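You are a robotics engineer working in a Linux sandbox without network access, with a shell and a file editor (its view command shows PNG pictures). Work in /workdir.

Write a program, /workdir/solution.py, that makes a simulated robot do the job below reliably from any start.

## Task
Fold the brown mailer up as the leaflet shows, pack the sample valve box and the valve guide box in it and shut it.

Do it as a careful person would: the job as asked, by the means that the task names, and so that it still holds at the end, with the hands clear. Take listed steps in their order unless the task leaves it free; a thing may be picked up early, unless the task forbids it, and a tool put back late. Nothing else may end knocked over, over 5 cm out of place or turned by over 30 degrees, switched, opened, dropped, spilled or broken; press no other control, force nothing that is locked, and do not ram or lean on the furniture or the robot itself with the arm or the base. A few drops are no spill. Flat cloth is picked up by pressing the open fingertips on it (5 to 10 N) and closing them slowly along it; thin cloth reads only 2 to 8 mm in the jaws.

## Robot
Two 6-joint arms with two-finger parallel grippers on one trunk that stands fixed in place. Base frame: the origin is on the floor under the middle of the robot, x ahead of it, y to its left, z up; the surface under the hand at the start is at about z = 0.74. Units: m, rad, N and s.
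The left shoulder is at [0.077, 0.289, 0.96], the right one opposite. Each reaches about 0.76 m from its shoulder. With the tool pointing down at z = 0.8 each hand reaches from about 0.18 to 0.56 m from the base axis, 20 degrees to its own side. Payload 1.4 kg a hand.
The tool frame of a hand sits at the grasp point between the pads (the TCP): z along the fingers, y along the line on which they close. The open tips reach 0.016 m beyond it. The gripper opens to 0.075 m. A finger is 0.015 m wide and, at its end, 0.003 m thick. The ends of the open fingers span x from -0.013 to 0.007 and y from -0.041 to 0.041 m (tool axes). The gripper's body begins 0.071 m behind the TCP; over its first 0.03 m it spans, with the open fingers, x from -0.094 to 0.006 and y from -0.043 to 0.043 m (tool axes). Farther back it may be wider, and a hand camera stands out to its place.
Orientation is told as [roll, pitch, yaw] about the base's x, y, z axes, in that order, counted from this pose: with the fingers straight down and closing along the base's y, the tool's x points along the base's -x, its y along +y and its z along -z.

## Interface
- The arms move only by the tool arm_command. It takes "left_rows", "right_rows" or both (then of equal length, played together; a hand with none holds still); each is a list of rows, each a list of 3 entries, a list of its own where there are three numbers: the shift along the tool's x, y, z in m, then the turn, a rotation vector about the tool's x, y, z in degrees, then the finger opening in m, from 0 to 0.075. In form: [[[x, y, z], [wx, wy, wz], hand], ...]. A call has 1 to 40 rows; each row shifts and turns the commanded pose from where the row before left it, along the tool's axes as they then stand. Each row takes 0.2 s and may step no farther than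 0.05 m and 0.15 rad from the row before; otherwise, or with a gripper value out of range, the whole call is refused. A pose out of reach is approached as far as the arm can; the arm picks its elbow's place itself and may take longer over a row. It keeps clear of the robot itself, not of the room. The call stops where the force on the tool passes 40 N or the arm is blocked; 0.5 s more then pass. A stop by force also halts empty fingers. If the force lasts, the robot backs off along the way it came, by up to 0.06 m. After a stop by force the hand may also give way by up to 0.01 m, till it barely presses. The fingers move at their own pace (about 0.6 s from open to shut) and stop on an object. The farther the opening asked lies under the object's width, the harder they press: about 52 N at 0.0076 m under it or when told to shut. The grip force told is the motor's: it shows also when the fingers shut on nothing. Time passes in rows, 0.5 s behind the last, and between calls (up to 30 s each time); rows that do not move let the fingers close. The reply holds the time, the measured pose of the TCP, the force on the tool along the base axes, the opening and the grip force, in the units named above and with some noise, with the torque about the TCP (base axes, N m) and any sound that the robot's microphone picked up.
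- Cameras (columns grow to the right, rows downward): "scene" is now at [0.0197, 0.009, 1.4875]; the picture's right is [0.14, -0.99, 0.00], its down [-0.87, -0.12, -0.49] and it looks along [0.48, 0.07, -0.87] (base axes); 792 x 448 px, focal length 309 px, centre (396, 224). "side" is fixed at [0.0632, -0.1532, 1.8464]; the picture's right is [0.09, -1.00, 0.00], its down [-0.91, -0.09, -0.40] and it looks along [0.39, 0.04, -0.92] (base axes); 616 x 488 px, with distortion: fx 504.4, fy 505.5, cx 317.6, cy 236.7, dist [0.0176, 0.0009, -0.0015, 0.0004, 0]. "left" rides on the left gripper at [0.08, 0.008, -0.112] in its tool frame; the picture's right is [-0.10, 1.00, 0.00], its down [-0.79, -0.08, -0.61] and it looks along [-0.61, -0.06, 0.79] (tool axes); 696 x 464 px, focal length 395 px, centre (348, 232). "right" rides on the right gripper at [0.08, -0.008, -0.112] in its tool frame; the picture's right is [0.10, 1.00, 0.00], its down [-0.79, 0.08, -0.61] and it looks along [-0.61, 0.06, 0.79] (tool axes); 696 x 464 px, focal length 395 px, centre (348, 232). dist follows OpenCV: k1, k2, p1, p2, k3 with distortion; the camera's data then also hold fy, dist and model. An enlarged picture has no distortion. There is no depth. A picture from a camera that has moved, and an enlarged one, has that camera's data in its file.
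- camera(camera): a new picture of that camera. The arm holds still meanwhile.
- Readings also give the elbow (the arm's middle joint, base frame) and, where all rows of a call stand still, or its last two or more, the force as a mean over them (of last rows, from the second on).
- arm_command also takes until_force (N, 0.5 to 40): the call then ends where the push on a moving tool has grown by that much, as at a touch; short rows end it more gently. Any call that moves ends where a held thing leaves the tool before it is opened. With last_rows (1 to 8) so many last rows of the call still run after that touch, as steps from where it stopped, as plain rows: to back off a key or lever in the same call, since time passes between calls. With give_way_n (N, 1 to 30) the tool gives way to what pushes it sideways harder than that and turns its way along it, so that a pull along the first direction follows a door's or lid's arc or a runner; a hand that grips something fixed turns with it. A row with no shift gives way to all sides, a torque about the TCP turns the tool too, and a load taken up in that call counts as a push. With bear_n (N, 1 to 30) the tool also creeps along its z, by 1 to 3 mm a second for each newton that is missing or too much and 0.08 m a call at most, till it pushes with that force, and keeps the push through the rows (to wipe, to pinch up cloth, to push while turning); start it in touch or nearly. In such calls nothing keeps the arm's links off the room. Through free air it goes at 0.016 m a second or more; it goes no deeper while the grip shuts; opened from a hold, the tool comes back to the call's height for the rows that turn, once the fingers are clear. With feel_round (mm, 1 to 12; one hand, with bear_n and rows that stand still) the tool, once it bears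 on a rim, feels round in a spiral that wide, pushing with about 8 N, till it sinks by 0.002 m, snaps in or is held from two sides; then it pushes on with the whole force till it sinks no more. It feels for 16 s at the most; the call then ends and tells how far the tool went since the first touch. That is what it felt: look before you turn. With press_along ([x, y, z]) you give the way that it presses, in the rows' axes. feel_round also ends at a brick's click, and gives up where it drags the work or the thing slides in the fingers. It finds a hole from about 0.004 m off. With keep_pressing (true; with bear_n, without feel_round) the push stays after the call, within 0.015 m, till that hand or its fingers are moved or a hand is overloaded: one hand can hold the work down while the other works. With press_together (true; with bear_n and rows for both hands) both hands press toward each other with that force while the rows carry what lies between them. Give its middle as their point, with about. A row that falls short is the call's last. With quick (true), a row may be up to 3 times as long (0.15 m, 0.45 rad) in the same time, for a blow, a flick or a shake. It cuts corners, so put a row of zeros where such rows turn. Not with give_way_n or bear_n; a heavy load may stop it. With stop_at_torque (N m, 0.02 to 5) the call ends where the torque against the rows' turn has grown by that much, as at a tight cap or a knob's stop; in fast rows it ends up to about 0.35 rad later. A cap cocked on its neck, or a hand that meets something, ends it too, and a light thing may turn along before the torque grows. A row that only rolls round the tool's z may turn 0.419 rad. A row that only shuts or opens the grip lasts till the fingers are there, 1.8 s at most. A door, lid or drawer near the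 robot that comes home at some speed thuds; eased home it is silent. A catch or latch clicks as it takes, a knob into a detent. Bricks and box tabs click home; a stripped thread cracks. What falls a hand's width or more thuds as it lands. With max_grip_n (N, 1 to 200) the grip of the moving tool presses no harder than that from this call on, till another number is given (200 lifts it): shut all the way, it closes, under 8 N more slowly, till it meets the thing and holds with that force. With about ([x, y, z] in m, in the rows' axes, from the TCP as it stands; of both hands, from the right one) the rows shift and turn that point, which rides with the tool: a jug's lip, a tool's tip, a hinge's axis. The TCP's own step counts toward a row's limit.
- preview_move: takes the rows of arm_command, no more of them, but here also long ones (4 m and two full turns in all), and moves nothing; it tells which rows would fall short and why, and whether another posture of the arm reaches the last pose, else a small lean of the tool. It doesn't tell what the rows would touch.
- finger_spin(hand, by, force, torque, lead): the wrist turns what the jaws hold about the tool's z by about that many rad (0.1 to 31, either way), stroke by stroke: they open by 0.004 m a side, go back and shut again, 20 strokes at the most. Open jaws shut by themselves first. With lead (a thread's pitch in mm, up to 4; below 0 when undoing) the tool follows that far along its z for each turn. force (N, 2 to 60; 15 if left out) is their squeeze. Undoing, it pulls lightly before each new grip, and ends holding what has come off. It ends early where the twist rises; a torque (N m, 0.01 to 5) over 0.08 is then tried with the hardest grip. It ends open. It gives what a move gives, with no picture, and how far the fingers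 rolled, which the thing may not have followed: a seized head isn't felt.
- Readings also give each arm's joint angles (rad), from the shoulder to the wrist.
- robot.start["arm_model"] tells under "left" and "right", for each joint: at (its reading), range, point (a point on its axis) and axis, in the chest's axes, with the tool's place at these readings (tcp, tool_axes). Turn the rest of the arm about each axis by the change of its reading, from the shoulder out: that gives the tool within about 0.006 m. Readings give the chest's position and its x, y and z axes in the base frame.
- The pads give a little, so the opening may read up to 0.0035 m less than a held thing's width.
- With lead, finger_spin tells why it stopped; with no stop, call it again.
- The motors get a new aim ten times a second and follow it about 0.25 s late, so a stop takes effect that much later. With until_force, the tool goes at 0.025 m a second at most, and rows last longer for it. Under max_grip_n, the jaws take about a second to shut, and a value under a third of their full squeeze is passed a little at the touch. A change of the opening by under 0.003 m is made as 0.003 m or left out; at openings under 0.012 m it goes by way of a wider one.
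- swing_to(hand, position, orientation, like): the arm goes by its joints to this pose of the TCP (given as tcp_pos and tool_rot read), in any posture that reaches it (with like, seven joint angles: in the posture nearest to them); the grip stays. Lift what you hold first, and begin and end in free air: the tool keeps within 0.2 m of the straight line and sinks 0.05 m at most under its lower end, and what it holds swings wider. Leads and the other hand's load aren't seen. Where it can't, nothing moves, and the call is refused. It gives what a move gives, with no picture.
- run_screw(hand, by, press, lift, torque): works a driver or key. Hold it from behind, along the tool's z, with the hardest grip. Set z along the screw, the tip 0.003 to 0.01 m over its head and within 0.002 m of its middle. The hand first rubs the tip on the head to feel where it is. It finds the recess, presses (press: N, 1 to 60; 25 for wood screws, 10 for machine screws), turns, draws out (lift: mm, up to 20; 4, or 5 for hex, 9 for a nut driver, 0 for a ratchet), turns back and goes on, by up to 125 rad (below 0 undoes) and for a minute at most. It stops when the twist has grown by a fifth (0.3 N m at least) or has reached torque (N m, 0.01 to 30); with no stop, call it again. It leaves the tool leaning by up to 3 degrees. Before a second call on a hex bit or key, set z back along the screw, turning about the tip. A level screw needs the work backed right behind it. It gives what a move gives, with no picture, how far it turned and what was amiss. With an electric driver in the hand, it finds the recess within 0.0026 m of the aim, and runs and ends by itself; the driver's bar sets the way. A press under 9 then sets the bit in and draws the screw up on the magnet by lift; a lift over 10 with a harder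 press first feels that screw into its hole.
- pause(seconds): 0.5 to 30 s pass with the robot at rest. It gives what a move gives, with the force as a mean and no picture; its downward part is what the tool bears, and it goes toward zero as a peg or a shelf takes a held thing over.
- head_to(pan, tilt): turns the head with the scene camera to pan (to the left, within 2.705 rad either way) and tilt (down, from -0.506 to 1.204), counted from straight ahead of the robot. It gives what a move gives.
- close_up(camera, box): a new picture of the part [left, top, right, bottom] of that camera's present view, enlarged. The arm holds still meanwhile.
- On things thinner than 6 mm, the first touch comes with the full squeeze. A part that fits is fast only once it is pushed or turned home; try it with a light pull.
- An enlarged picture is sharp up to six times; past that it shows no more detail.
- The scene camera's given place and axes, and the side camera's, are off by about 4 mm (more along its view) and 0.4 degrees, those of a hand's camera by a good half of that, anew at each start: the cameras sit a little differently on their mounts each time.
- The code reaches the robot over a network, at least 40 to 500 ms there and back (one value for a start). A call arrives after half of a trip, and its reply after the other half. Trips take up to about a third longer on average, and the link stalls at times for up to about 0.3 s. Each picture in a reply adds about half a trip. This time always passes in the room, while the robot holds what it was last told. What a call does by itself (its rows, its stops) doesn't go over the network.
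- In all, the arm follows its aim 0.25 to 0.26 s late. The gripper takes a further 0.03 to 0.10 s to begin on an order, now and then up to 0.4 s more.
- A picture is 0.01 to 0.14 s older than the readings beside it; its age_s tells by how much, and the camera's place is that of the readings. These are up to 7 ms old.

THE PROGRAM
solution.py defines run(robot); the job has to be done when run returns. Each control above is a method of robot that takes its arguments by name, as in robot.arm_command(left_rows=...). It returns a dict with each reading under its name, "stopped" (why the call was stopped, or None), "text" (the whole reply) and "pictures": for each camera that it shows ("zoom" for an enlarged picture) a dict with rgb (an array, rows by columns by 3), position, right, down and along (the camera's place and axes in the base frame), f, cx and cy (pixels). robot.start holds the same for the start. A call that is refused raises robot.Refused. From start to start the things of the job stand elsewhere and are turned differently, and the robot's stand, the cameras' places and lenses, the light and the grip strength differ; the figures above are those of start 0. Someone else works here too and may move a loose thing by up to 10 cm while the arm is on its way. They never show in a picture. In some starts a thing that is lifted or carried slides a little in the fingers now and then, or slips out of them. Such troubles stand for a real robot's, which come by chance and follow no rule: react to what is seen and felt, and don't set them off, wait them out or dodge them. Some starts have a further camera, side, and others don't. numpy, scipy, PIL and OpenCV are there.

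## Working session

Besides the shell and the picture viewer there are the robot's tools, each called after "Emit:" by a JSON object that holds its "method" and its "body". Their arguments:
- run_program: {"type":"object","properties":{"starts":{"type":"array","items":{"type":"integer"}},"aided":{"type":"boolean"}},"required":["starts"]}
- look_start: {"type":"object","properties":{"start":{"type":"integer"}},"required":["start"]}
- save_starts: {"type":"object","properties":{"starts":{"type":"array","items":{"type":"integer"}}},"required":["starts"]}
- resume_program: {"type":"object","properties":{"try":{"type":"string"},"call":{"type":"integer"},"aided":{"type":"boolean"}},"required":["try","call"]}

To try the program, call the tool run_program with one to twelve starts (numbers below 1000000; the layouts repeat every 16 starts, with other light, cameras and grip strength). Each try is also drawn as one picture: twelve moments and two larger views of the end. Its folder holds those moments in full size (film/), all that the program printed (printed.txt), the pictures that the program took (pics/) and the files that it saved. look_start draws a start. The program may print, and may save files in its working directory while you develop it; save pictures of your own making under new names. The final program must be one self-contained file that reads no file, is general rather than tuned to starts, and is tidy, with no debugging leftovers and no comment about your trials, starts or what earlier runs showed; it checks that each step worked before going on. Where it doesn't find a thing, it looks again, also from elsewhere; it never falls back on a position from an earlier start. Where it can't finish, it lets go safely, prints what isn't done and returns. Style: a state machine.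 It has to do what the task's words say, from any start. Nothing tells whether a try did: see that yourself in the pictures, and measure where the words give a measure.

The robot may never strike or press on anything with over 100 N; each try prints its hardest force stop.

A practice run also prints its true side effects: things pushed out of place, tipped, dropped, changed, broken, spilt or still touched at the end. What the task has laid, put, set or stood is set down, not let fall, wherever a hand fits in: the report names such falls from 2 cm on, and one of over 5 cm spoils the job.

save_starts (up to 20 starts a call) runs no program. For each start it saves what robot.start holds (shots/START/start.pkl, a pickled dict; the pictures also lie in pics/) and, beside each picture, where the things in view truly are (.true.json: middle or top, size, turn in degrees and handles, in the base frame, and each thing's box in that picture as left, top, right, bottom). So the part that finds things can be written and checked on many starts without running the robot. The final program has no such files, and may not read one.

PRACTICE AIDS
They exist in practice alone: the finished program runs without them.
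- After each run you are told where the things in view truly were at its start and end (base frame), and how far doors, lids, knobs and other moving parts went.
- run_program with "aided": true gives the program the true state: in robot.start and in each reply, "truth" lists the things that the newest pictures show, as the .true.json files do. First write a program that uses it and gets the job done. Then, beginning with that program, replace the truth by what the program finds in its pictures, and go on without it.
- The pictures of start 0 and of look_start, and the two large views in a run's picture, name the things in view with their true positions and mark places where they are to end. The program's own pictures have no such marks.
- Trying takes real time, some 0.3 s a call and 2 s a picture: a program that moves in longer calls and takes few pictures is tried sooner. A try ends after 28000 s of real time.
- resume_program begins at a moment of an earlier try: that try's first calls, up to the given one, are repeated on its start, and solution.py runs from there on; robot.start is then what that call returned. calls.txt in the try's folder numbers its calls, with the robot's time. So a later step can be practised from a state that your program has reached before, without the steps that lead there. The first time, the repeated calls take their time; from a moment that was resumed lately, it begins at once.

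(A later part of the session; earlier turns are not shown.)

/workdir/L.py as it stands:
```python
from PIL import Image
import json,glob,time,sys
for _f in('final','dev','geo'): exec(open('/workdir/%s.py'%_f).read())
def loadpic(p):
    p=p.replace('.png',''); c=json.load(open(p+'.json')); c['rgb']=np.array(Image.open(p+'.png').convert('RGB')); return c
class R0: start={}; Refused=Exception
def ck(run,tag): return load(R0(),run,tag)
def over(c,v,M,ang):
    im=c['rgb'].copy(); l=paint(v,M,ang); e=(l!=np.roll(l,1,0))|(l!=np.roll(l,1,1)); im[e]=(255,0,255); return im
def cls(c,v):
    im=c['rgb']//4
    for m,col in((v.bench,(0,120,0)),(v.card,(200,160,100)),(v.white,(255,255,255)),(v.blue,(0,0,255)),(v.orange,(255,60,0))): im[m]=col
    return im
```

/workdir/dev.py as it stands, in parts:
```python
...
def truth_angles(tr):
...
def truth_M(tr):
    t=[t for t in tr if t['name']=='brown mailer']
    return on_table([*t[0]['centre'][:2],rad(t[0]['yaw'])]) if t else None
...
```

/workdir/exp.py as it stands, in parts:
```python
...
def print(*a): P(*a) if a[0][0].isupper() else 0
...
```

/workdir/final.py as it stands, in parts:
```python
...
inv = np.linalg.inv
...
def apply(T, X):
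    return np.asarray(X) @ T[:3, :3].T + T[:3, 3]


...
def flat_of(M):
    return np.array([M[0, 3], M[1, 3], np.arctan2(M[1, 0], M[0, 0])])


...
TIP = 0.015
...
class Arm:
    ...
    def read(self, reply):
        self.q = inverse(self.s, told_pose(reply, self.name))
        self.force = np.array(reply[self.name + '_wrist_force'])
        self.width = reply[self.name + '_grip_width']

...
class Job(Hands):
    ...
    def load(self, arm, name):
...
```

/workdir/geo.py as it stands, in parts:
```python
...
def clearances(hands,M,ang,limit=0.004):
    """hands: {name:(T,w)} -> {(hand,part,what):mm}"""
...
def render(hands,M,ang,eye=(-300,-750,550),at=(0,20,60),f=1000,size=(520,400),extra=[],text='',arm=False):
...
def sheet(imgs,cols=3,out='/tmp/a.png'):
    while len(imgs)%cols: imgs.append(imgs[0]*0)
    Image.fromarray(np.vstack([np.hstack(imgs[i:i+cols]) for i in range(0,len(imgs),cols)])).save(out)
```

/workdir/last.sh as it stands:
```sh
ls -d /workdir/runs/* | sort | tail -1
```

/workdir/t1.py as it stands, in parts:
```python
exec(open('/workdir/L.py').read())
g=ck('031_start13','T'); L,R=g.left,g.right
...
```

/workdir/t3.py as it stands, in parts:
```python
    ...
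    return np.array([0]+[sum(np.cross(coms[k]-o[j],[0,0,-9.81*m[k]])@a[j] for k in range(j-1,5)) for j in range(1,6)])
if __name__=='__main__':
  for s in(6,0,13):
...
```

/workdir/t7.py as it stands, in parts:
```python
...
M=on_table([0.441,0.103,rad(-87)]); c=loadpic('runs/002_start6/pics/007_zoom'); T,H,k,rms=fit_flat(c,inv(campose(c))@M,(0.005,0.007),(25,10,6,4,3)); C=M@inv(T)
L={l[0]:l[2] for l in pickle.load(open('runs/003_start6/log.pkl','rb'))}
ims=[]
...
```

Emit:
{"method": "run_program", "body": {"starts": [0,2,8], "aided": true}}

```text
start 0: the program ran to its end; ended at 1057 s after 450 calls; force stops 1, the hardest at 40 N; side effects: none; picture: runs/055_start0/film.png
truly, at the start (base frame, m): brown mailer middle [0.468, -0.064, 0.741], turned -82.0 degrees; sample valve box middle [0.404, 0.295, 0.757], turned 165.0 degrees; brown mailer inside top [0.472, -0.064, 0.743], turned -82.0 degrees; valve guide box middle [0.571, -0.332, 0.75], turned -49.0 degrees; brown mailer left front ear middle [0.366, 0.037, 0.741], turned to -0.0 degrees (shut 90.0, open 0.0); brown mailer left inner wall middle [0.44, 0.128, 0.741], turned to 0.0 degrees (shut 90.0, open 0.0); brown mailer left wall top middle [0.445, 0.094, 0.741], turned to 0.0 degrees (shut 90.0, open 0.0); brown mailer left outer wall middle [0.45, 0.06, 0.741], turned to -0.0 degrees (shut 90.0, open 0.0); brown mailer front wall middle [0.382, -0.077, 0.741], turned to 0.0 degrees (shut 90.0, open 0.0); brown mailer right front ear middle [0.399, -0.19, 0.741], turned to -0.0 degrees (shut 90.0, open 0.0); brown mailer left back ear middle [0.537, 0.062, 0.741], turned to 0.0 degrees (shut 90.0, open 0.0); brown mailer right outer wall middle [0.487, -0.188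, 0.741], turned to -0.0 degrees (shut 90.0, open 0.0); brown mailer right wall top middle [0.492, -0.222, 0.741], turned to 0.0 degrees (shut 90.0, open 0.0); brown mailer right inner wall middle [0.497, -0.256, 0.741], turned to 0.0 degrees (shut 90.0, open 0.0); brown mailer back wall middle [0.556, -0.051, 0.741], turned to -0.0 degrees (shut 90.0, open 0.0); brown mailer right back ear middle [0.571, -0.165, 0.741], turned to 0.0 degrees (shut 90.0, open 0.0)
truly, at the end (base frame, m): brown mailer middle [0.39, 0.005, 0.741], turned -91.0 degrees; sample valve box middle [0.532, 0.441, 0.757], turned -68.0 degrees; brown mailer inside top [0.394, 0.005, 0.743], turned -91.0 degrees; valve guide box middle [0.387, -0.472, 0.75], turned -113.0 degrees; brown mailer left inner wall middle [0.394, 0.2, 0.743], turned to 0.3 degrees (shut 90.0, open 0.0); brown mailer right inner wall middle [0.388, -0.144, 0.791], turned to 63.1 degrees (shut 90.0, open 0.0); brown mailer left wall top middle [0.393, 0.165, 0.742], turned to 0.6 degrees (shut 90.0, open 0.0); brown mailer right wall top middle [0.387, -0.151, 0.76], turned to 30.8 degrees (shut 90.0, open 0.0)
truly, parts that move: brown mailer left front ear turns from 90 (shut) to 0 (open) degrees: -0 at the start, -20.9 to 144.9 on the way, 86.1 at the end; brown mailer left inner wall turns from 90 (shut) to 0 (open) degrees: 0 at the start, 0 to 0.3 on the way, 0.3 at the end; brown mailer left wall top turns from 90 (shut) to 0 (open) degrees: 0 at the start, 0 to 0.6 on the way, 0.6 at the end; brown mailer left outer wall turns from 90 (shut) to 0 (open) degrees: -0 at the start, -0.2 to 4.4 on the way, 0.7 at the end; brown mailer front wall turns from 90 (shut) to 0 (open) degrees: 0 at the start, 0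 to 143.9 on the way, 74.5 at the end; brown mailer right front ear turns from 90 (shut) to 0 (open) degrees: -0 at the start, -20.9 to 150.9 on the way, 78.5 at the end; brown mailer left back ear turns from 90 (shut) to 0 (open) degrees: 0 at the start, -15 to 150 on the way, 89.2 at the end; brown mailer right outer wall turns from 90 (shut) to 0 (open) degrees: -0 at the start, -0 to 90.9 on the way, 14.3 at the end

start 2: the program ran to its end; ended at 967 s after 413 calls; force stops 0; side effects: none; picture: runs/055_start2/film.png
truly, at the start (base frame, m): brown mailer middle [0.381, 0.063, 0.741], turned -63.0 degrees; sample valve box middle [0.395, 0.394, 0.757], turned 124.0 degrees; brown mailer inside top [0.385, 0.065, 0.743], turned -63.0 degrees; valve guide box middle [0.493, -0.234, 0.75], turned 101.0 degrees; brown mailer left wall top middle [0.309, 0.205, 0.741], turned to 0.0 degrees (shut 90.0, open 0.0); brown mailer left outer wall middle [0.325, 0.174, 0.741], turned to -0.0 degrees (shut 90.0, open 0.0); brown mailer left inner wall middle [0.293, 0.236, 0.741], turned to 0.0 degrees (shut 90.0, open 0.0); brown mailer left front ear middle [0.252, 0.126, 0.741], turned to -0.0 degrees (shut 90.0, open 0.0); brown mailer right front ear middle [0.356, -0.079, 0.741], turned to -0.0 degrees (shut 90.0, open 0.0); brown mailer front wall middle [0.303, 0.023, 0.741], turned to 0.0 degrees (shut 90.0, open 0.0); brown mailer left back ear middle [0.406, 0.204, 0.741], turned to 0.0 degrees (shut 90.0, open 0.0); brown mailer right outer wall middle [0.438, -0.049, 0.741], turned to -0.0 degrees (shut 90.0, open 0.0); brown mailer right wall top middle [0.454, -0.08, 0.741], turned to 0.0 degrees (shut 90.0, open 0.0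); brown mailer back wall middle [0.46, 0.103, 0.741], turned to -0.0 degrees (shut 90.0, open 0.0); brown mailer right inner wall middle [0.469, -0.11, 0.741], turned to 0.0 degrees (shut 90.0, open 0.0); brown mailer left lid wing middle [0.489, 0.236, 0.741], turned to 0.0 degrees (shut 90.0, open 0.0)
truly, at the end (base frame, m): brown mailer middle [0.381, -0.019, 0.741], turned -85.0 degrees; sample valve box middle [0.526, 0.437, 0.757], turned -68.0 degrees; brown mailer inside top [0.385, -0.019, 0.743], turned -85.0 degrees; valve guide box middle [0.386, -0.468, 0.75], turned -158.0 degrees; brown mailer right inner wall middle [0.395, -0.174, 0.791], turned to 56.9 degrees (shut 90.0, open 0.0); brown mailer right wall top middle [0.395, -0.176, 0.758], turned to 27.9 degrees (shut 90.0, open 0.0); brown mailer left inner wall middle [0.363, 0.174, 0.743], turned to 0.1 degrees (shut 90.0, open 0.0); brown mailer right front ear middle [0.349, -0.121, 0.777], turned to 70.7 degrees (shut 90.0, open 0.0); brown mailer left wall top middle [0.367, 0.14, 0.742], turned to 0.3 degrees (shut 90.0, open 0.0); brown mailer right outer wall middle [0.392, -0.143, 0.749], turned to 13.3 degrees (shut 90.0, open 0.0)
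truly, parts that move: brown mailer left wall top turns from 90 (shut) to 0 (open) degrees: 0 at the start, 0 to 0.4 on the way, 0.3 at the end; brown mailer left outer wall turns from 90 (shut) to 0 (open) degrees: -0 at the start, -2 to 5.6 on the way, 0.6 at the end; brown mailer left inner wall turns from 90 (shut) to 0 (open) degrees: 0 at the start, 0 to 0.1 on the way, 0.1 at the end; brown mailer left front ear turns from 90 (shut) to 0 (open) degrees: -0 at the start, -24 to 141.9 on the way, 84.1 at the end; brown mailer right front ear turns from 90 (shut) to 0 (open) degrees: -0 at the start, -24 to 149 on the way, 70.7 at the end; brown mailer front wall turns from 90 (shut) to 0 (open) degrees: 0 at the start, 0 to 145.1 on the way, 75.3 at the end; brown mailer left back ear turns from 90 (shut) to 0 (open) degrees: 0 at the start, -18.7 to 152 on the way, 90.4 at the end; brown mailer right outer wall turns from 90 (shut) to 0 (open) degrees: -0 at the start, -0 to 90.7 on the way, 13.3 at the end

start 8: the program ran to its end; ended at 1071 s after 488 calls; force stops 0; side effects: none; picture: runs/055_start8/film.png
truly, at the start (base frame, m): brown mailer middle [0.345, 0.128, 0.741], turned 149.0 degrees; sample valve box middle [0.356, 0.435, 0.757], turned -161.0 degrees; brown mailer inside top [0.343, 0.124, 0.743], turned 149.0 degrees; valve guide box middle [0.296, -0.176, 0.75], turned -48.0 degrees; brown mailer lid middle [0.256, -0.022, 0.741], turned to -0.0 degrees (shut 90.0, open 0.0); brown mailer back wall middle [0.3, 0.052, 0.741], turned to -0.0 degrees (shut 90.0, open 0.0); brown mailer right front ear middle [0.291, 0.261, 0.741], turned to -0.0 degrees (shut 90.0, open 0.0); brown mailer left lid wing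 middle [0.346, -0.076, 0.741], turned to 0.0 degrees (shut 90.0, open 0.0); brown mailer tuck flap middle [0.214, -0.093, 0.741], turned to -0.0 degrees (shut 90.0, open 0.0); brown mailer right lid wing middle [0.165, 0.031, 0.741], turned to 0.0 degrees (shut 90.0, open 0.0); brown mailer left back ear middle [0.4, -0.005, 0.741], turned to 0.0 degrees (shut 90.0, open 0.0); brown mailer right back ear middle [0.202, 0.112, 0.741], turned to 0.0 degrees (shut 90.0, open 0.0); brown mailer front wall middle [0.39, 0.203, 0.741], turned to 0.0 degrees (shut 90.0, open 0.0); brown mailer right outer wall middle [0.238, 0.192, 0.741], turned to -0.0 degrees (shut 90.0, open 0.0); brown mailer right wall top middle [0.208, 0.21, 0.741], turned to 0.0 degrees (shut 90.0, open 0.0); brown mailer left outer wall middle [0.453, 0.064, 0.741], turned to -0.0 degrees (shut 90.0, open 0.0)
truly, at the end (base frame, m): brown mailer middle [0.382, 0.005, 0.741], turned -88.0 degrees; sample valve box middle [0.529, 0.427, 0.757], turned 89.0 degrees; brown mailer inside top [0.386, 0.005, 0.743], turned -88.0 degrees; valve guide box middle [0.385, -0.467, 0.75], turned -113.0 degrees; brown mailer left inner wall middle [0.376, 0.199, 0.743], turned to 0.1 degrees (shut 90.0, open 0.0); brown mailer right inner wall middle [0.388, -0.144, 0.794], turned to 61.4 degrees (shut 90.0, open 0.0); brown mailer left wall top middle [0.377, 0.165, 0.742], turned to 0.4 degrees (shut 90.0, open 0.0); brown mailer right wall top middle [0.388, -0.151, 0.762], turned to 29.9 degrees (shut 90.0, open 0.0); brown mailer left lid wing middle [0.447, 0.113, 0.859], turned to 0.1 degrees (shut 90.0, open 0.0)
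truly, parts that move: brown mailer lid turns from 90 (shut) to 0 (open) degrees: -0 at the start, -0 to 2.3 on the way, 1.3 at the end; brown mailer back wall turns from 90 (shut) to 0 (open) degrees: -0 at the start, -0.1 to 144.1 on the way, 83.7 at the end; brown mailer right front ear turns from 90 (shut) to 0 (open) degrees: -0 at the start, -15.1 to 148.1 on the way, 83 at the end; brown mailer left lid wing turns from 90 (shut) to 0 (open) degrees: 0 at the start, 0 to 0.1 on the way, 0.1 at the end; brown mailer tuck flap turns from 90 (shut) to 0 (open) degrees: -0 at the start, -0 to 45.7 on the way, 21.4 at the end; brown mailer right lid wing turns from 90 (shut) to 0 (open) degrees: 0 at the start, 0 to 5.9 on the way, 1.5 at the end; brown mailer left back ear turns from 90 (shut) to 0 (open) degrees: 0 at the start, -17.7 to 148.1 on the way, 88.1 at the end; brown mailer right back ear turns from 90 (shut) to 0 (open) degrees: 0 at the start, -17.7 to 147.7 on the way, 87.9 at the end
```

```bash
cd /workdir; for n in 0 2 8; do echo "== $n"; cat runs/055_start$n/out.txt | cut -c1-190; done
```

```text
== 0
   leaflet [ 0.797 -0.461 -0.115] 0.24 []
0 find the mailer and the two :  (465 -63 -81) t11
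14 get to know the left arm:  (465 -63 -81) t47
31 get to know the right arm:  (465 -63 -81) t87
49 put the sample valve box asi:  (465 -63 -81) t124
72 put the valve guide box asid:  (465 -63 -81) t157
95 bring the mailer within reac:  (380 39 -23) t196
108 bring the mailer within reac:  (351 34 -7) t227
121 bring the mailer within reac:  (347 25 -3) t254
131 get to know the left arm wel:  (347 25 -3) t307
160 get to know the right arm we:  (347 25 -3) t359
   vis (0 -0 0.0) 
189 crease the front wall: F=4 (347 28 -3) t396
   vis (0 0 0.3) 
203 crease the front wall: F=7 (347 31 -3) t432
  ~ 226 wedge<raise_wall stopped in row 4 (right hand) the force on the tool passed its limit at 40 N (the readings
  BROKE 226 a move was cut short: stopped in row 4 (right hand): the force on the tool passed its limit at 40 N (the readings are from after t raise_front<raise_wall<wedge<move
   vis (0 0 -0.7) 
217 raise the front wall:  (347 32 -2) t474
   vision stuck
   vis (4 1 1.6) lFE=8 rFE=8
235 raise the front wall: lFE=-8 F=86 rFE=-8 (348 32 -2) t527
   vis (0 -1 0.0) 
256 lift the edge of the tuck fl: T=20 (348 28 -2) t555
   vision stuck
   vis (-1 -3 0.6) 
267 raise the back wall: B=84 (348 26 -1) t611
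   vis (0 1 0.2) 
289 bring the mailer within reac: F=78 B=79 (389 3 -90) t653
   vis (0 1 0.0) 
301 fold in the right ears: rFE=90 B=72 rBE=88 (391 3 -90) t733
   vis (0 -0 0.2) F=10 T=6
323 fold in the left ears: lFE=86 lBE=89 (391 3 -90) t808
  ~ 367 latch<roll_side stopped in row 4 (right hand) the held thing left the tool; the commanded pose is now the 
   vis (0 1 -0.1) F=14 rFE=25 rT=9 rI=-8
343 roll the right side wall hom: rFE=87 rO=51 rT=35 rI=72 B=82 (391 6 -90) t891
   vis (1 1 0.3) F=12 rFE=19 rT=21 rI=53
379 roll the right side wall hom: rFE=78 rO=14 rT=33 rI=68 (390 6 -91) t975
   vis (1 2 0.0) rT=47 rI=34
417 roll the right side wall hom: rI=63 (387 6 -91) t1056
Not done: roll the right side wall home; roll the left side wall home; pack the valve guide box; pack the sample valve box; fold the tuck flap; fold the right wing of the lid; fold the left 
== 2
   leaflet [ 0.818 -0.333 -0.212] 0.24 []
0 find the mailer and the two :  (385 63 -63) t11
14 get to know the left arm:  (385 63 -63) t48
31 get to know the right arm:  (385 63 -63) t85
49 put the sample valve box asi:  (385 63 -63) t122
70 put the valve guide box asid:  (385 63 -63) t154
91 bring the mailer within reac:  (342 45 -13) t192
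104 bring the mailer within reac:  (344 28 -4) t221
116 get to know the left arm wel:  (344 28 -4) t272
145 get to know the right arm we:  (344 28 -4) t327
   vis (-0 0 -0.0) 
174 crease the front wall: F=5 (344 31 -4) t360
   vis (0 0 -0.0) 
185 crease the front wall: F=20 (345 38 -3) t394
   vis (-1 1 0.0) lFE=10 rFE=10
196 raise the front wall: lFE=-10 rFE=-10 F=86 (346 37 -3) t447
   vis (0 -0 0.4) 
211 lift the edge of the tuck fl: T=14 (343 21 -4) t474
   vision stuck
   vis (4 3 -0.8) lBE=6 rBE=6 T=-6
223 raise the back wall: lBE=-6 B=85 rBE=-6 T=20 (343 20 -4) t531
   vis (-0 1 0.2) 
247 bring the mailer within reac: F=80 (382 0 -90) t567
   vis (-0 1 0.4) 
257 fold in the right ears: rFE=89 B=74 rBE=89 (381 -1 -91) t646
   vis (-0 0 -0.0) 
280 fold in the left ears: lFE=84 lBE=91 B=70 (379 -2 -91) t726
  ~ 327 roll_side stopped in row 8 (right hand) the held thing left the tool; the commanded pose is now the 
   vis (-1 0 -0.1) rFE=15 rT=7
307 roll the right side wall hom: rO=52 rT=37 B=83 rI=72 (380 2 -90) t806
  ~ 368 latch<roll_side stopped in row 5 (right hand) the held thing left the tool; the commanded pose is now the 
  ~ 370 latch<roll_side stopped in row 3 (right hand) the held thing left the tool; the commanded pose is now the 
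  ~ 371 latch<roll_side stopped in row 4 (left hand) the arm was blocked; the commanded pose is now the measured 
  BROKE 371 a move was cut short: stopped in row 4 (left hand): the arm was blocked; the commanded pose is now the measured one fold_side<roll_side<latch<move
   vis (-0 1 0.4) lFE=5 rT=-10 rI=15
344 roll the right side wall hom: rFE=72 rO=14 rT=27 B=78 rI=56 rBE=75 (382 -18 -83) t886
   vis (1 3 1.1) rFE=5 F=-10 rO=-11 rT=54 rI=80
380 roll the right side wall hom:  (385 -19 -85) t966
Not done: roll the right side wall home; roll the left side wall home; pack the valve guide box; pack the sample valve box; fold the tuck flap; fold the right wing of the lid; fold the left 
== 8
   leaflet [ 0.646 -0.253 -0.287] 0.23 []
0 find the mailer and the two :  (345 129 149) t9
14 get to know the left arm:  (345 129 149) t43
31 get to know the right arm:  (345 129 149) t70
48 put the sample valve box asi:  (345 129 149) t105
  ~ 89 set_down<carry<park stopped in row 1 (right hand) the held thing left the tool; the commanded pose is now the 
  BROKE 99 a move was cut short: stopped in row 1 (right hand): the held thing left the tool; the commanded pose is now the measured one park<carry<set_down<settle
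72 put the valve guide box asid:  (345 129 149) t152
   box valve  (-1 -5 0.3) at [ 0.39  -0.472  0.75 ]
104 put the valve guide box asid:  (345 129 149) t177
123 bring the mailer within reac:  (405 48 76) t216
137 bring the mailer within reac:  (384 5 32) t249
149 bring the mailer within reac:  (357 12 10) t278
161 bring the mailer within reac:  (353 17 3) t320
174 get to know the left arm wel:  (353 17 3) t367
203 get to know the right arm we:  (353 17 3) t421
   vis (0 -0 -0.0) 
233 crease the front wall: F=7 (353 17 3) t454
   vis (1 -0 0.4) 
247 raise the front wall: F=84 (355 18 4) t511
   vis (0 -1 0.0) 
264 lift the edge of the tuck fl: T=20 (354 9 4) t537
   vision stuck
   vis (4 5 -0.3) lBE=5 rBE=5
277 raise the back wall: B=85 lBE=-5 rBE=-5 (354 7 5) t606
   vis (1 0 0.0) F=9
301 bring the mailer within reac: B=82 F=79 (379 2 -90) t639
   vis (0 1 -0.4) F=12
312 fold in the right ears: B=72 rFE=88 rBE=88 (377 2 -89) t726
   vision stuck
   vis (-4 -0 -1.3) 
336 fold in the left ears: lBE=88 lFE=89 (378 3 -89) t808
  ~ 390 roll_side stopped in row 8 (right hand) the held thing left the tool; the commanded pose is now the 
  ~ 394 latch<roll_side stopped in row 4 (right hand) the held thing left the tool; the commanded pose is now the 
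  ~ 395 latch<roll_side stopped in row 3 (left hand) the arm was blocked; the commanded pose is now the measured 
  BROKE 395 a move was cut short: stopped in row 3 (left hand): the arm was blocked; the commanded pose is now the measured one fold_side<roll_side<latch<move
  BROKE 402 a move was cut short: row 25 (row 25: joint 4 at its end (1 is at the shoulder); short by 0.004 m and 0.017 rad) look<go_home<travel<follow
   vis (0 -0 -0.3) rFE=34 rT=8 rI=-7 lFE=5
367 roll the right side wall hom: B=82 rO=52 rT=36 rI=72 (382 5 -88) t894
   vision stuck
   vis (-5 1 -2.3) rFE=17 rBE=16 rO=74 rT=59 rI=25
407 roll the right side wall hom: B=85 rFE=71 rBE=72 rO=16 rT=31 rI=65 (382 7 -88) t979
   vision stuck
   vis (-5 -0 -2.3) rFE=-12 rBE=-16 rO=74 rT=60 rI=29
446 roll the right side wall hom: rFE=83 rBE=88 rI=61 (383 7 -88) t1067
Not done: roll the right side wall home; roll the left side wall home; pack the valve guide box; pack the sample valve box; fold the tuck flap; fold the right wing of the lid; fold the left 
```

```bash
cd /workdir; cat > lv.py <<'E'
import sys,pickle
exec(open('/workdir/L.py').read())
def logs(d):
    f=open(d+'/log.pkl','rb'); o=[]
    while True:
        try: o.append(pickle.load(f))
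        except EOFError: return o
if __name__=='__main__':
    import subprocess
    d=subprocess.check_output(['sh','last.sh']).decode().strip() if sys.argv[1]=='-' else sorted(glob.glob('/workdir/runs/'+sys.argv[1].replace('_','_start')))[-1]
    if sys.argv[2][0]=='r':
        eye=eval(sys.argv[2][1:] or '(-650,-450,450)'); E={e['n']:e for e in logs(d)}; ims=[]
        for n in map(int,sys.argv[3:]):
            e=E[max(k for k in E if k<=n)]; h={k:v[:2] for k,v in e['hands'].items()}; an=truth_angles(e['truth'])
            ims.append(render(h,e['M'],an,eye=eye,size=(420,320),f=900,text='%d %s'%(e['n'],e['tag']))); print(e['n'],clearances(h,e['M'],an))
        sheet(ims,3); sys.exit()
    a,b=int(sys.argv[2]),int(sys.argv[3]); only=sys.argv[4].split(',') if len(sys.argv)>4 else None; hands=sys.argv[5] if len(sys.argv)>5 else 'lr'; M0=None
    def v(x): return ','.join('%d'%round(k) for k in x)
    for e in logs(d):
        if a<=e['n']<=b and 'travel' not in e['tag']:
            s='%d %s'%(e['n'],e['tag'][:7]); Mi=inv(e['M'])
            for h,(T,w,G,F,ff) in e['hands'].items():
                if h[0] in hands and (abs(T[1,3])<0.47 or T[2,3]<0.95): s+=' %s(%s) e%s F%s w%.1f/%d'%(h[0].upper(),v(apply(Mi@T,[0,0,TIP])*1000),v(Mi[:3,:3]@(T-G)[:3,3]*1000),v(Mi[:3,:3]@F),w*1000,ff)
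            t=[t for t in e['truth'] if t['name']=='brown mailer']; Mt=truth_M(e['truth']); M0=Mt if M0 is None else M0
            an=truth_angles(e['truth']); print(s,' '.join('%s=%.0f'%(k,an[k]) for k in only or an if k in an and (only or abs(an[k])>1.5)),'M',v(flat_of(inv(M0)@Mt)*[1e3,1e3,57.3]),'^%d'%t[0]['tilt'] if t[0]['tilt'] else '')
E
python3 lv.py 055_0 350 373 rO,rT,rI,B,F,rFE,rBE r; echo; python3 lv.py 055_2 318 338 rO,rT,rI,B,F,rFE,rBE r;  echo; python3 lv.py 055_8 381 396 rO,rT,rI,B,F,rFE,rBE
```

```text
350 stand_b R(165,76,119) e0,0,1 F-1,-2,0 w0.0/39 rO=1 rT=-0 rI=0 B=85 F=76 rFE=90 rBE=88 M 0,0,0 
351 roll_si R(165,76,119) e0,0,1 F-1,-2,0 w0.0/40 rO=1 rT=-0 rI=0 B=84 F=76 rFE=90 rBE=88 M -3,1,0 ^5
353 press<w R(248,-34,8) e1,-4,-1 F-1,-2,1 w0.0/39 rO=1 rT=-0 rI=0 B=84 F=76 rFE=90 rBE=88 M -3,1,0 ^5
354 press<w R(248,-28,9) e1,2,0 F-1,-2,1 w0.0/40 rO=1 rT=-0 rI=0 B=84 F=76 rFE=90 rBE=88 M -3,1,0 ^5
355 press<w R(248,-29,2) e1,1,0 F0,1,-1 w0.0/40 rO=1 rT=-0 rI=0 B=84 F=76 rFE=90 rBE=88 M -3,1,0 ^5
356 wedge<r R(222,-25,1) e10,5,-1 F6,0,5 w0.0/39 rO=1 rT=-0 rI=0 B=84 F=76 rFE=90 rBE=88 M -3,0,0 ^5
357 roll_si R(220,-26,1) e8,4,0 F6,1,2 w0.0/40 rO=2 rT=1 rI=1 B=84 F=76 rFE=90 rBE=88 M -4,1,0 
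358 roll_si R(96,-27,116) e-1,-1,1 F1,2,0 w0.0/39 rO=82 rT=7 rI=7 B=84 F=76 rFE=90 rBE=88 M -4,1,0 
359 roll_si R(55,1,81) e6,-3,-3 F3,-2,3 w0.0/40 rO=91 rT=60 rI=13 B=83 F=76 rFE=97 rBE=95 M -4,1,0 
360 roll_si R(76,0,81) e0,-4,-3 F0,0,1 w56.3/0 rO=87 rT=70 rI=12 B=83 F=76 rFE=91 rBE=89 M -4,1,0 
361 roll_si R(79,4,50) e5,-9,-7 F0,-1,2 w53.5/0 rO=87 rT=59 rI=67 B=83 F=76 rFE=89 rBE=89 M -4,1,0 
362 roll_si R(84,17,34) e-1,-7,6 F-1,-9,13 w17.6/21 rO=90 rT=50 rI=115 B=83 F=77 rFE=89 rBE=90 M -5,2,1 
363 latch<r R(82,21,35) e-5,-7,7 F2,-9,12 w19.6/15 rO=90 rT=49 rI=112 B=83 F=77 rFE=89 rBE=89 M -5,3,1 
364 latch<r R(82,23,20) e-6,-5,4 F0,-4,15 w18.5/9 rO=90 rT=53 rI=115 B=83 F=78 rFE=89 rBE=90 M -5,3,1 
365 latch<r R(86,22,15) e-2,-6,-2 F-3,-6,19 w15.4/21 rO=90 rT=49 rI=122 B=83 F=79 rFE=90 rBE=90 M -5,3,1 
366 latch<r R(90,18,11) e2,-9,-5 F-8,-3,17 w11.8/14 rO=90 rT=52 rI=123 B=83 F=80 rFE=90 rBE=90 M -5,3,1 
367 latch<r R(83,29,22) e-5,0,5 F0,-1,1 w10.1/6 rO=90 rT=57 rI=121 B=83 F=81 rFE=90 rBE=90 M -7,7,2 ^3
368 latch<r R(90,15,10) e2,-12,-6 F-7,-3,20 w9.2/2 rO=90 rT=59 rI=121 B=83 F=81 rFE=90 rBE=90 M -4,3,1 ^2
369 latch<r R(86,13,7) e-2,-15,-9 F-1,-1,24 w8.7/27 rO=90 rT=60 rI=119 B=83 F=81 rFE=90 rBE=90 M -4,3,1 ^2
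370 latch<r R(85,13,7) e-3,-15,-6 F-2,-3,24 w12.6/0 rO=90 rT=60 rI=116 B=83 F=81 rFE=90 rBE=90 M -4,3,1 ^2
371 latch<r R(84,22,18) e-4,-6,-2 F-1,-2,2 w29.7/0 rO=90 rT=56 rI=111 B=83 F=81 rFE=89 rBE=90 M -4,2,1 ^4
372 latch<r R(91,18,85) e3,-9,-11 F0,0,0 w29.7/0 rO=53 rT=35 rI=72 B=82 F=75 rFE=87 rBE=88 M -4,2,1 

318 press<w R(247,-32,7) e0,-2,-2 F1,1,-1 w0.0/44 rO=1 rT=-0 rI=0 B=85 F=78 rFE=89 rBE=89 M 0,0,0 ^5
319 press<w R(247,-29,9) e0,1,0 F0,-1,0 w0.0/44 rO=1 rT=-0 rI=0 B=85 F=78 rFE=89 rBE=89 M 0,0,0 ^5
320 press<w R(247,-28,1) e0,2,-1 F1,2,2 w0.0/44 rO=1 rT=-0 rI=0 B=85 F=78 rFE=89 rBE=89 M 0,0,0 ^5
321 wedge<r R(223,-23,1) e11,7,0 F3,0,1 w0.0/44 rO=1 rT=-0 rI=0 B=85 F=78 rFE=89 rBE=89 M 0,0,0 ^5
322 roll_si R(222,-23,1) e9,6,-1 F6,1,4 w0.0/44 rO=2 rT=1 rI=0 B=85 F=78 rFE=89 rBE=89 M -1,-1,1 
323 roll_si R(95,-28,114) e-2,-1,-1 F0,3,0 w0.0/44 rO=83 rT=7 rI=6 B=85 F=78 rFE=89 rBE=89 M -1,-1,1 
324 roll_si R(54,-4,77) e5,-8,-7 F3,-4,4 w0.0/44 rO=91 rT=63 rI=18 B=84 F=78 rFE=96 rBE=94 M -1,-1,1 
325 roll_si R(74,-3,76) e-2,-8,-8 F-1,0,2 w56.3/0 rO=85 rT=74 rI=15 B=84 F=78 rFE=89 rBE=89 M -1,-1,1 
326 roll_si R(75,5,50) e1,-9,-7 F-2,0,2 w53.2/0 rO=86 rT=59 rI=65 B=84 F=78 rFE=88 rBE=89 M -1,-1,1 
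327 roll_si R(82,16,30) e-3,-9,3 F0,-1,2 w16.5/8 rO=90 rT=48 rI=120 B=84 F=79 rFE=90 rBE=90 M -1,1,1 
328 roll_si R(84,16,27) e-1,-8,0 F-1,-7,6 w15.8/4 rO=90 rT=49 rI=121 B=84 F=79 rFE=90 rBE=90 M -1,0,1 
329 latch<r R(84,20,27) e-4,-8,-1 F0,-4,4 w15.5/3 rO=90 rT=50 rI=120 B=84 F=80 rFE=90 rBE=90 M -1,0,1 
330 latch<r R(83,20,15) e-5,-8,-1 F-1,-1,15 w15.5/3 rO=90 rT=52 rI=120 B=84 F=80 rFE=90 rBE=90 M -1,0,1 ^1
331 latch<r R(87,18,13) e-1,-10,-3 F-4,-3,16 w11.8/1 rO=90 rT=56 rI=121 B=84 F=81 rFE=90 rBE=90 M -1,0,2 ^1
332 latch<r R(90,16,10) e2,-12,-5 F-7,-4,21 w9.5/2 rO=90 rT=60 rI=120 B=84 F=81 rFE=90 rBE=90 M -1,0,2 ^1
333 latch<r R(90,16,10) e2,-12,-6 F-7,-5,19 w9.7/2 rO=90 rT=61 rI=118 B=84 F=81 rFE=90 rBE=90 M -1,0,2 ^1
334 latch<r R(88,13,6) e0,-14,-10 F-1,-2,26 w8.5/58 rO=90 rT=64 rI=116 B=84 F=81 rFE=90 rBE=90 M -1,0,2 ^1
335 latch<r R(85,14,8) e-2,-13,-6 F-2,-3,24 w12.7/1 rO=90 rT=67 rI=109 B=84 F=81 rFE=90 rBE=90 M -1,0,2 ^1
336 latch<r R(86,24,19) e-2,-4,-2 F-1,-1,0 w30.0/0 rO=89 rT=63 rI=105 B=84 F=81 rFE=89 rBE=89 M -1,0,2 ^3
337 latch<r R(90,25,93) e2,-3,-4 F0,1,-2 w30.0/0 rO=52 rT=37 rI=72 B=83 F=78 rFE=88 rBE=89 M -1,0,2 

381 press<w L(-36,-65,50) e-1,1,-1 F0,0,0 w2.9/30 R(249,-29,7) e2,1,-2 F1,1,-1 w0.0/38 rO=1 rT=-0 rI=0 B=85 F=78 rFE=88 rBE=88 M 0,0,0 ^5
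382 press<w L(-36,-65,50) e-1,1,-1 F0,2,0 w2.9/30 R(247,-33,11) e0,-3,2 F1,1,-1 w0.0/38 rO=1 rT=-0 rI=0 B=85 F=78 rFE=88 rBE=88 M -1,0,0 ^5
383 press<w L(-36,-65,50) e-1,1,-1 F0,1,0 w2.9/30 R(247,-34,2) e0,-4,0 F0,-1,1 w0.0/38 rO=1 rT=-0 rI=0 B=85 F=78 rFE=88 rBE=88 M -1,0,0 ^5
384 wedge<r L(-36,-65,50) e-1,1,-1 F0,1,0 w2.9/30 R(226,-25,1) e14,5,0 F7,0,6 w0.0/38 rO=1 rT=-0 rI=0 B=85 F=78 rFE=88 rBE=88 M -1,0,0 ^5
385 roll_si L(-37,-68,39) e-6,-2,-5 F-6,-3,22 w2.9/31 R(226,-25,2) e13,4,0 F6,1,3 w0.0/39 rO=2 rT=1 rI=0 B=85 F=77 rFE=88 rBE=88 M -1,0,0 
386 roll_si L(-37,-68,40) e-6,-1,-5 F-5,-3,22 w2.9/30 R(99,-28,116) e3,-1,1 F2,1,0 w0.0/38 rO=82 rT=7 rI=6 B=85 F=77 rFE=88 rBE=88 M -1,0,0 
387 roll_si L(-37,-68,40) e-6,-1,-5 F-4,-2,21 w2.9/31 R(54,-1,81) e6,-5,-3 F3,-3,3 w0.0/38 rO=91 rT=61 rI=15 B=85 F=77 rFE=96 rBE=93 M -1,0,0 
388 roll_si L(-36,-68,40) e-6,-1,-5 F-6,-3,22 w2.9/30 R(75,-1,80) e-1,-5,-4 F-2,0,2 w56.2/0 rO=85 rT=72 rI=13 B=85 F=77 rFE=88 rBE=89 M -1,0,0 
389 roll_si L(-36,-68,40) e-6,-1,-5 F-5,-3,21 w2.9/30 R(78,3,49) e4,-10,-8 F-1,-1,3 w52.5/0 rO=86 rT=57 rI=68 B=85 F=77 rFE=88 rBE=89 M -1,0,0 
390 roll_si L(-31,-63,45) e-1,3,0 F0,1,-1 w2.9/30 R(85,16,32) e1,-8,4 F-1,0,0 w16.6/9 rO=90 rT=47 rI=120 B=85 F=78 rFE=90 rBE=90 M 0,3,1 
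391 roll_si L(-37,-66,40) e-7,0,-5 F2,4,14 w2.9/30 R(86,17,30) e2,-8,2 F0,-7,10 w16.2/7 rO=90 rT=47 rI=121 B=85 F=79 rFE=90 rBE=90 M -1,3,1 
392 latch<r L(-37,-65,40) e-7,1,-5 F3,5,11 w2.9/31 R(86,21,30) e-2,-7,2 F1,-6,9 w16.0/6 rO=90 rT=48 rI=121 B=85 F=79 rFE=90 rBE=90 M -2,3,2 
393 latch<r L(-38,-65,40) e-7,1,-5 F3,5,12 w3.0/31 R(86,23,17) e-2,-5,1 F2,-4,18 w16.2/8 rO=90 rT=49 rI=122 B=84 F=80 rFE=90 rBE=90 M -2,3,2 
394 latch<r L(-33,-59,44) e-3,6,0 F0,2,1 w2.9/30 R(87,28,21) e-1,0,5 F0,-1,1 w9.0/28 rO=90 rT=55 rI=124 B=84 F=80 rFE=90 rBE=90 M -4,7,2 ^2
395 latch<r L(-34,-57,45) e-4,9,0 F0,1,0 w2.9/30 R(83,30,22) e-5,1,6 F-1,-1,0 w11.0/3 rO=90 rT=57 rI=121 B=85 F=81 rFE=90 rBE=90 M -5,10,2 ^3
396 withdra L(-35,-58,44) e-1,-1,-1 F0,0,0 w2.9/30 R(83,28,21) e0,-1,-1 F-1,1,0 w23.0/1 rO=90 rT=53 rI=118 B=85 F=81 rFE=90 rBE=90 M -5,8,2 ^3
```

```bash
cd /workdir; cat runs/046_start13/out.txt | cut -c1-150; cat runs/045_start13/out.txt | cut -c1-150; sed -n '/def roll_side/,/def push_round/p' runs/046_start13/solution.py | grep -v '"""' | head -60 | diff - <(sed -n '/def roll_side/,/def push_round/p' job.py | grep -v '"""') | cut -c1-200 | head -50
```

```text
308 palm l e[ 3 -7 -2] F[-1  1 15] w16 B=87 F=87 lI=109 lO=90 lT=70 M(373 -1 0)-88/0
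309 w12 l e[ 1 -8 -4] F[ 2 -1 18] w13 B=87 F=87 lI=110 lO=90 lT=69 M(373 -1 0)-88/0
310 w12 l e[ -2 -11  -6] F[ 5 -2 19] w13 B=88 F=87 lI=109 lO=90 lT=69 M(373 -1 0)-88/0
  ~ 311 heard click, click
311 w9 l e[ -2 -12  -9] F[ 7  0 17] w10 B=89 F=87 lI=91 lO=90 lT=89 M(373 0 0)-88/0
312 home l e[  2 -12  -6] F[ 1  2 21] w13 B=89 F=88 lI=90 lO=90 lT=91 M(373 0 1)-88/0
314 open l e[ 0 -3 -2] F[ 0  1 -2] w30 B=89 F=89 lI=90 lO=90 lT=90 M(373 0 2)-88/1
320 home B=89 F=89 T=17 lBE=90 lFE=90 lI=90 lO=90 lT=90 rBE=90 rFE=90 rI=90 rO=90 rT=89 M(372 0 0)-88/0
== saved W call 320 t 864.1
261 held l e[-2 -2 -2] F[ 3  0 10] w3 B=83 F=86 T=19 lBE=96 lFE=91 rBE=97 rFE=92 M(378 0 1)-89/0
272 closing r e[ 1 -2 -3] F[-3 -1  3] w15 B=84 F=86 T=19 lBE=96 lFE=90 rBE=89 rFE=89 rI=102 rO=89 rT=72 M(376 4 0)-88/0
273 turned z22.5 f0 r e[-5  0 -1] F[-1 -1  0] w18 B=84 F=86 rI=98 rO=89 rT=72 M(376 4 1)-88/0
== saved turnedr call 273 t 756.6
274 palm z10.3 f1 r e[-3 -3 -2] F[ 1  1 17] w18 B=84 F=86 rI=97 rO=89 rT=75 M(376 4 0)-88/0
275 w13 z10.1 f21 r e[-3 -3 -2] F[ 1 -1 22] w15 B=84 F=86 rI=102 rO=90 rT=71 M(376 4 1)-88/0
  ~ 276 heard click, click
  ~ 276 stopped in row 3 (right hand) the held thing left the tool; the commanded pose is now the measured o
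277 w10 z8.6 f0 r e[-1 -4 -3] F[-1  2  9] w10 B=88 F=86 rI=95 rO=90 rT=85 M(377 4 1)-88/0
278 w0 z8.8 f51 r e[-2 -4 -3] F[ 0  2 13] w9 B=88 F=86 rI=95 rO=90 rT=85 M(377 4 1)-88/0
279 w12 z7.8 f0 r e[-3 -5 -4] F[-1  2 14] w11 B=88 F=86 rI=92 rO=90 rT=87 M(377 4 1)-88/0
280 home z4.4 f0 r e[ 0 -8 -5] F[ 0  1 25] w12 B=88 F=86 rI=91 rO=90 rT=89 M(377 4 0)-88/0
282 open z11.8 f0 r e[-2 -3 -4] F[ 0  0 -1] w30 B=88 F=87 rI=90 rO=90 rT=89 M(377 4 1)-88/1
290 home B=88 F=88 T=19 lBE=96 lFE=90 rBE=90 rFE=90 rI=90 rO=90 rT=89 M(376 3 0)-88/0
== saved Wr call 290 t 791.1
294 held r e[ 4 -2 -6] F[-1  0 14] w3 B=88 F=88 T=19 lBE=96 lFE=90 rBE=90 rFE=90 rI=90 rO=90 rT=89 M(374 4 1)-88/1
306 closing l e[ 2 -5  2] F[ 1 -9 13] w15 B=89 F=88 T=19 lBE=90 lFE=90 lI=96 lO=90 lT=74 rBE=90 rFE=90 rI=90 rO=90 rT=89 M(372 -1 0)-88/0
307 turned z22.9 f1 l e[ 1 -1 -1] F[1 0 1] w16 B=87 F=87 lI=109 lO=90 lT=69 M(373 -1 1)-88/0
== saved turnedl call 307 t 833.5
308 palm z9.3 f1 l e[ 2 -7 -2] F[ 1 -1 16] w16 B=87 F=87 lI=109 lO=90 lT=70 M(373 -1 0)-88/0
309 w13 z9.2 f5 l e[ 3 -7 -3] F[-1 -1 17] w14 B=87 F=87 lI=110 lO=90 lT=69 M(373 -1 0)-88/0
310 w10 z9.1 f6 l e[ 5 -7 -3] F[-2  0 17] w11 B=87 F=87 lI=110 lO=90 lT=69 M(373 -1 0)-88/0
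311 w0 z9.1 f57 l e[ 4 -7 -3] F[ 2 -1 14] w9 B=87 F=87 lI=109 lO=90 lT=72 M(373 -1 0)-88/0
312 w12 z9.2 f1 l e[ 3 -7 -3] F[-2 -1 19] w12 B=88 F=87 lI=109 lO=90 lT=69 M(373 -1 0)-88/0
313 home z3.8 f1 l e[  2 -12  -6] F[ 0 -1 23] w12 B=88 F=87 lI=109 lO=90 lT=70 M(373 -1 0)-88/0
315 open z14.3 f1 l e[ 2 -3 -2] F[ 1  1 -2] w30 B=88 F=88 lI=103 lO=89 lT=67 M(373 -1 1)-88/0
321 home B=88 F=88 T=19 lBE=89 lFE=89 lI=64 lO=52 lT=46 rBE=90 rFE=90 rI=90 rO=90 rT=89 M(373 -1 0)-88/0
== saved Wl call 321 t 866.3
13c13
<         held = holder.goal()
---
>         held, self.clicks = holder.goal(), 0
23d22
<         show(self, 'closing', arm)
28,42c27,32
<         def sh(tag): show(self, '%s z%.1f f%.0f' % (tag, 1000 * apply(inv(self.M) @ arm.tool(), [0.006, 0, TIP])[2], self.reply[arm.name + '_finger_force']), arm, only=['B', 'F'] + [key + k for k in
<         T = self.M @ aimed([side * 0.088, 0.024, 0.024], leaning(46, Y), -X, (0.006, 0))
<         self.move({arm: [Go(T, 0.017)]}, 0.03, rest=2)
<         sh('turned')
<         save(self, 'turned' + key)
<         self.latch2(arm, T, sh)
<     def latch2(self, arm, T, sh):
<         side, key = -arm.s, arm.name[0]
<         U, out, clicks = raised(T, -0.012), self.M[:3, 0] * side, self.clicks
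<         self.move({arm: [Go(U, None, -4 * UP), Go(U, None, -10 * UP)]}, 0.02, rest=1)
<         sh('palm')
<         for opening, outward, down in ((0.0125, 4, 10), (0.0125, 8, 10), (0.0095, 8, 12), (0.0, 0, 24)):
<             self.move({arm: [Go(U, opening, outward * out - down * UP)]}, rest=4)
<             sh('w%d' % (1000 * opening))
<             if self.clicks > clicks:
---
>         T = self.M @ aimed([side * 0.088, 0.024, 0.012], leaning(46, Y), -X, (0.006, 0))
>         self.move({arm: [Go(raised(T, 0.012), 0.017)]}, 0.03, rest=2)
>         self.move({arm: [Go(T, None, -4 * UP), Go(T, None, -10 * UP)]}, 0.02, rest=1)
>         for opening, outward, down in ((0.0125, 4, 10), (0.0095, 8, 12), (0.009, 9, 14), (0.0, 0, 22)):
>             self.move({arm: [Go(T, opening, self.M[:3, 0] * side * outward - down * UP)]}, rest=4)
>             if self.clicks:
44,49c34,36
<         self.move({arm: [Go(U, 0.0125, -12 * UP), Go(raised(U, -0.002), None, -17 * UP)]}, 0.02, rest=2)
<         sh('home')
<         self.move({arm: [raised(U, 0.004)]}, rest=2)
<         self.move({arm: [Go(raised(U, 0.004), 0.03)]}, rest=2)
<         sh('open')
<         self.move({arm: [raised(U, 0.08)]})
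---
>         self.move({arm: [Go(T, 0.0125, -12 * UP), Go(raised(T, -0.002), None, -17 * UP)]}, 0.02, rest=2)
>         self.move({arm: [raised(T, 0.004), Go(raised(T, 0.004), 0.03)]}, rest=2)
>         self.move({arm: [raised(T, 0.08)]})
52,60c39
<     def grasp_of(self, arm, B, size):
<         along, across = B[:3, 0], B[:3, 1]
<         best = (np.inf, None)
<         for pitch in (0, 15, -15, 30, -30, 45, -45):
<             for tilt in (0, 12, -12, 24, -24):
<                 for flip in (1, -1):
<                     R = turn(along * rad(tilt)) @ turn(across * rad(pitch))
<                     point = B[:3, 3] + UP * (max(0.008, size[2] - 0.024) - size[2] / 2 + 0.02 * abs(np.sin(rad(tilt))))
<                     T = aimed(point, R @ -UP, R @ across * flip)
```

```bash
cd /workdir; python3 lv.py 055_0 189 228 F,T | grep -v "see_\|^[0-9]* L\|^[0-9]*  F" | cut -c1-150; echo; python3 lv.py 055_2 185 194 F,T| cut -c1-150;  python3 lv.py 055_2 211 221 T | cut -c1-150
```

```text
191 press<c L(32,-87,5) e-3,3,-5 F1,0,5 w75.0/0 F=0 T=0 M 0,0,0 
192 press<c L(31,-87,7) e-4,2,-3 F-3,4,0 w75.0/0 F=0 T=0 M 0,0,0 
193 press<c L(33,-89,8) e-2,1,-2 F0,0,1 w75.0/0 F=0 T=0 M 0,0,0 
194 press<c L(33,-89,8) e-2,1,-2 F-4,4,-1 w75.0/0 F=0 T=0 M 0,0,0 
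195 press<c L(34,-89,4) e-1,0,0 F0,2,3 w75.0/0 F=0 T=0 M 0,0,0 
196 crease L(35,-79,3) e-1,-3,0 F2,-4,1 w75.0/0 F=-0 T=0 M 0,2,0 
197 crease L(33,-82,-2) e-2,-2,-4 F0,-1,21 w75.0/0 F=0 T=0 M 0,3,0 
198 crease L(33,-82,-2) e-2,-1,-4 F-2,0,19 w74.2/10 F=0 T=0 M 0,3,0 
199 crease L(29,-66,18) e-6,5,-7 F1,-1,20 w66.6/0 F=4 T=0 M 0,3,0 
200 crease L(29,-70,22) e-6,2,-4 F0,-1,20 w73.4/0 F=4 T=0 M 0,3,0 
201 crease L(33,-59,70) e-2,1,-2 F-1,0,-1 w74.8/0 F=4 T=0 M 0,3,0 
205 press<c L(31,-90,11) e-4,0,0 F0,0,1 w74.8/0 F=4 T=0 M 0,3,0 
206 press<c L(30,-88,7) e-5,2,-4 F-2,1,0 w74.8/0 F=4 T=0 M 0,3,0 
207 press<c L(34,-86,4) e-1,4,-6 F-2,2,2 w74.8/0 F=4 T=0 M 0,3,0 
208 press<c L(32,-85,10) e-3,5,-1 F-1,1,0 w74.8/0 F=4 T=0 M 0,3,0 
209 press<c L(34,-88,3) e-1,2,0 F-1,3,3 w74.8/0 F=4 T=0 M 0,3,0 
210 crease L(35,-78,3) e-1,-2,0 F1,-4,2 w74.8/0 F=4 T=0 M 0,6,0 
211 crease L(34,-81,-2) e-1,-2,-4 F2,-2,22 w74.8/0 F=4 T=0 M 0,6,0 
212 crease L(33,-80,-2) e-2,-1,-4 F0,-1,22 w74.2/12 F=5 T=0 M 0,6,0 
213 crease L(29,-65,18) e-5,4,-7 F2,-2,20 w64.4/0 F=7 T=0 M 0,6,0 
214 crease L(30,-69,22) e-5,2,-4 F2,-1,20 w73.4/0 F=7 T=0 M 0,6,0 
215 crease L(31,-56,69) e-4,2,-2 F0,0,-1 w74.5/0 F=7 T=0 M 0,6,0 
219 press<p L(-3,13,10) e-3,1,0 F1,0,1 w69.4/0 F=7 T=0 M 0,6,0 
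220 press<p L(-3,14,8) e-3,2,-2 F-3,2,4 w69.4/0 F=7 T=0 M 0,6,0 
221 press<p L(-1,12,9) e-1,-1,-1 F-1,1,0 w69.4/0 F=7 T=0 M 0,6,0 
222 press<p L(-5,12,2) e-5,0,-1 F3,-2,16 w69.2/0 F=7 T=0 M 0,5,1 
224 press<w L(-4,12,2) e-4,0,-1 F2,-1,18 w69.2/0 R(34,-139,8) e-1,0,-1 F0,-1,0 w0.0/39 F=7 T=0 M 0,5,1 
225 press<w L(-4,12,2) e-4,0,-1 F1,-1,18 w69.2/0 R(37,-139,1) e2,0,-1 F3,0,0 w0.0/40 F=7 T=0 M 0,5,1 
226 wedge<r L(4,4,12) e4,-8,8 F0,0,0 w69.4/0 R(40,-124,5) e4,-19,3 F2,0,0 w0.0/0 F=7 T=0 M 0,7,1 
227 withdra L(2,9,8) e-2,5,-3 F1,0,2 w74.5/0 R(40,-124,5) e1,-1,0 F1,0,1 w0.0/0 F=7 T=0 M 0,7,1 
228 withdra L(-4,53,66) e-7,4,-6 F2,0,-1 w74.5/0 R(40,-125,5) e0,-1,0 F0,0,0 w0.0/0 F=7 T=0 M 0,7,1 

187 press<c L(35,-90,12) e0,-1,2 F0,-1,0 w75.0/0 F=5 T=-0 M 0,0,0 
188 press<c L(33,-89,4) e-2,0,1 F0,-1,2 w75.0/0 F=5 T=-0 M 0,0,0 
189 crease L(34,-79,3) e-1,-3,0 F0,-3,1 w75.0/0 F=5 T=-0 M 0,1,0 
190 crease L(35,-80,-3) e0,0,-5 F0,1,20 w75.0/0 F=5 T=-0 M 1,3,0 
191 crease L(35,-80,-3) e0,0,-4 F0,0,20 w74.0/12 F=5 T=-0 M 1,3,0 
192 crease L(32,-68,19) e-3,2,-6 F2,-2,18 w65.8/0 F=20 T=-0 M 1,7,1 
193 crease L(32,-71,22) e-3,1,-4 F1,-1,19 w73.5/0 F=20 T=-0 M 1,7,1 
194 crease L(34,-59,70) e-1,0,-2 F-2,0,-1 w74.7/0 F=20 T=-0 M 1,7,1 
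213 press<c L(31,258,12) e1,-1,2 F0,1,2 w69.8/0 T=0 M 0,0,0 
214 press<c L(30,259,11) e0,0,0 F0,0,0 w69.8/0 T=0 M 0,0,0 
215 press<c L(29,259,4) e-1,0,0 F-1,0,4 w69.8/0 T=0 M 0,0,0 
216 crease L(30,243,4) e0,-2,0 F1,2,1 w67.0/1 T=-0 M -2,-8,0 
217 crease L(31,245,-1) e1,1,-3 F2,-1,19 w67.0/0 T=0 M -2,-9,-1 
218 crease L(31,245,-1) e1,1,-3 F3,0,20 w66.0/11 T=0 M -2,-9,-1 
219 crease L(32,237,19) e2,1,-4 F0,1,20 w58.5/0 T=11 M -2,-16,-1 
220 crease L(32,242,24) e2,3,-2 F1,-1,18 w74.0/0 T=11 M -2,-16,-1 
221 crease L(30,227,72) e0,0,0 F0,1,-1 w75.0/0 T=14 M -2,-16,-1 
```

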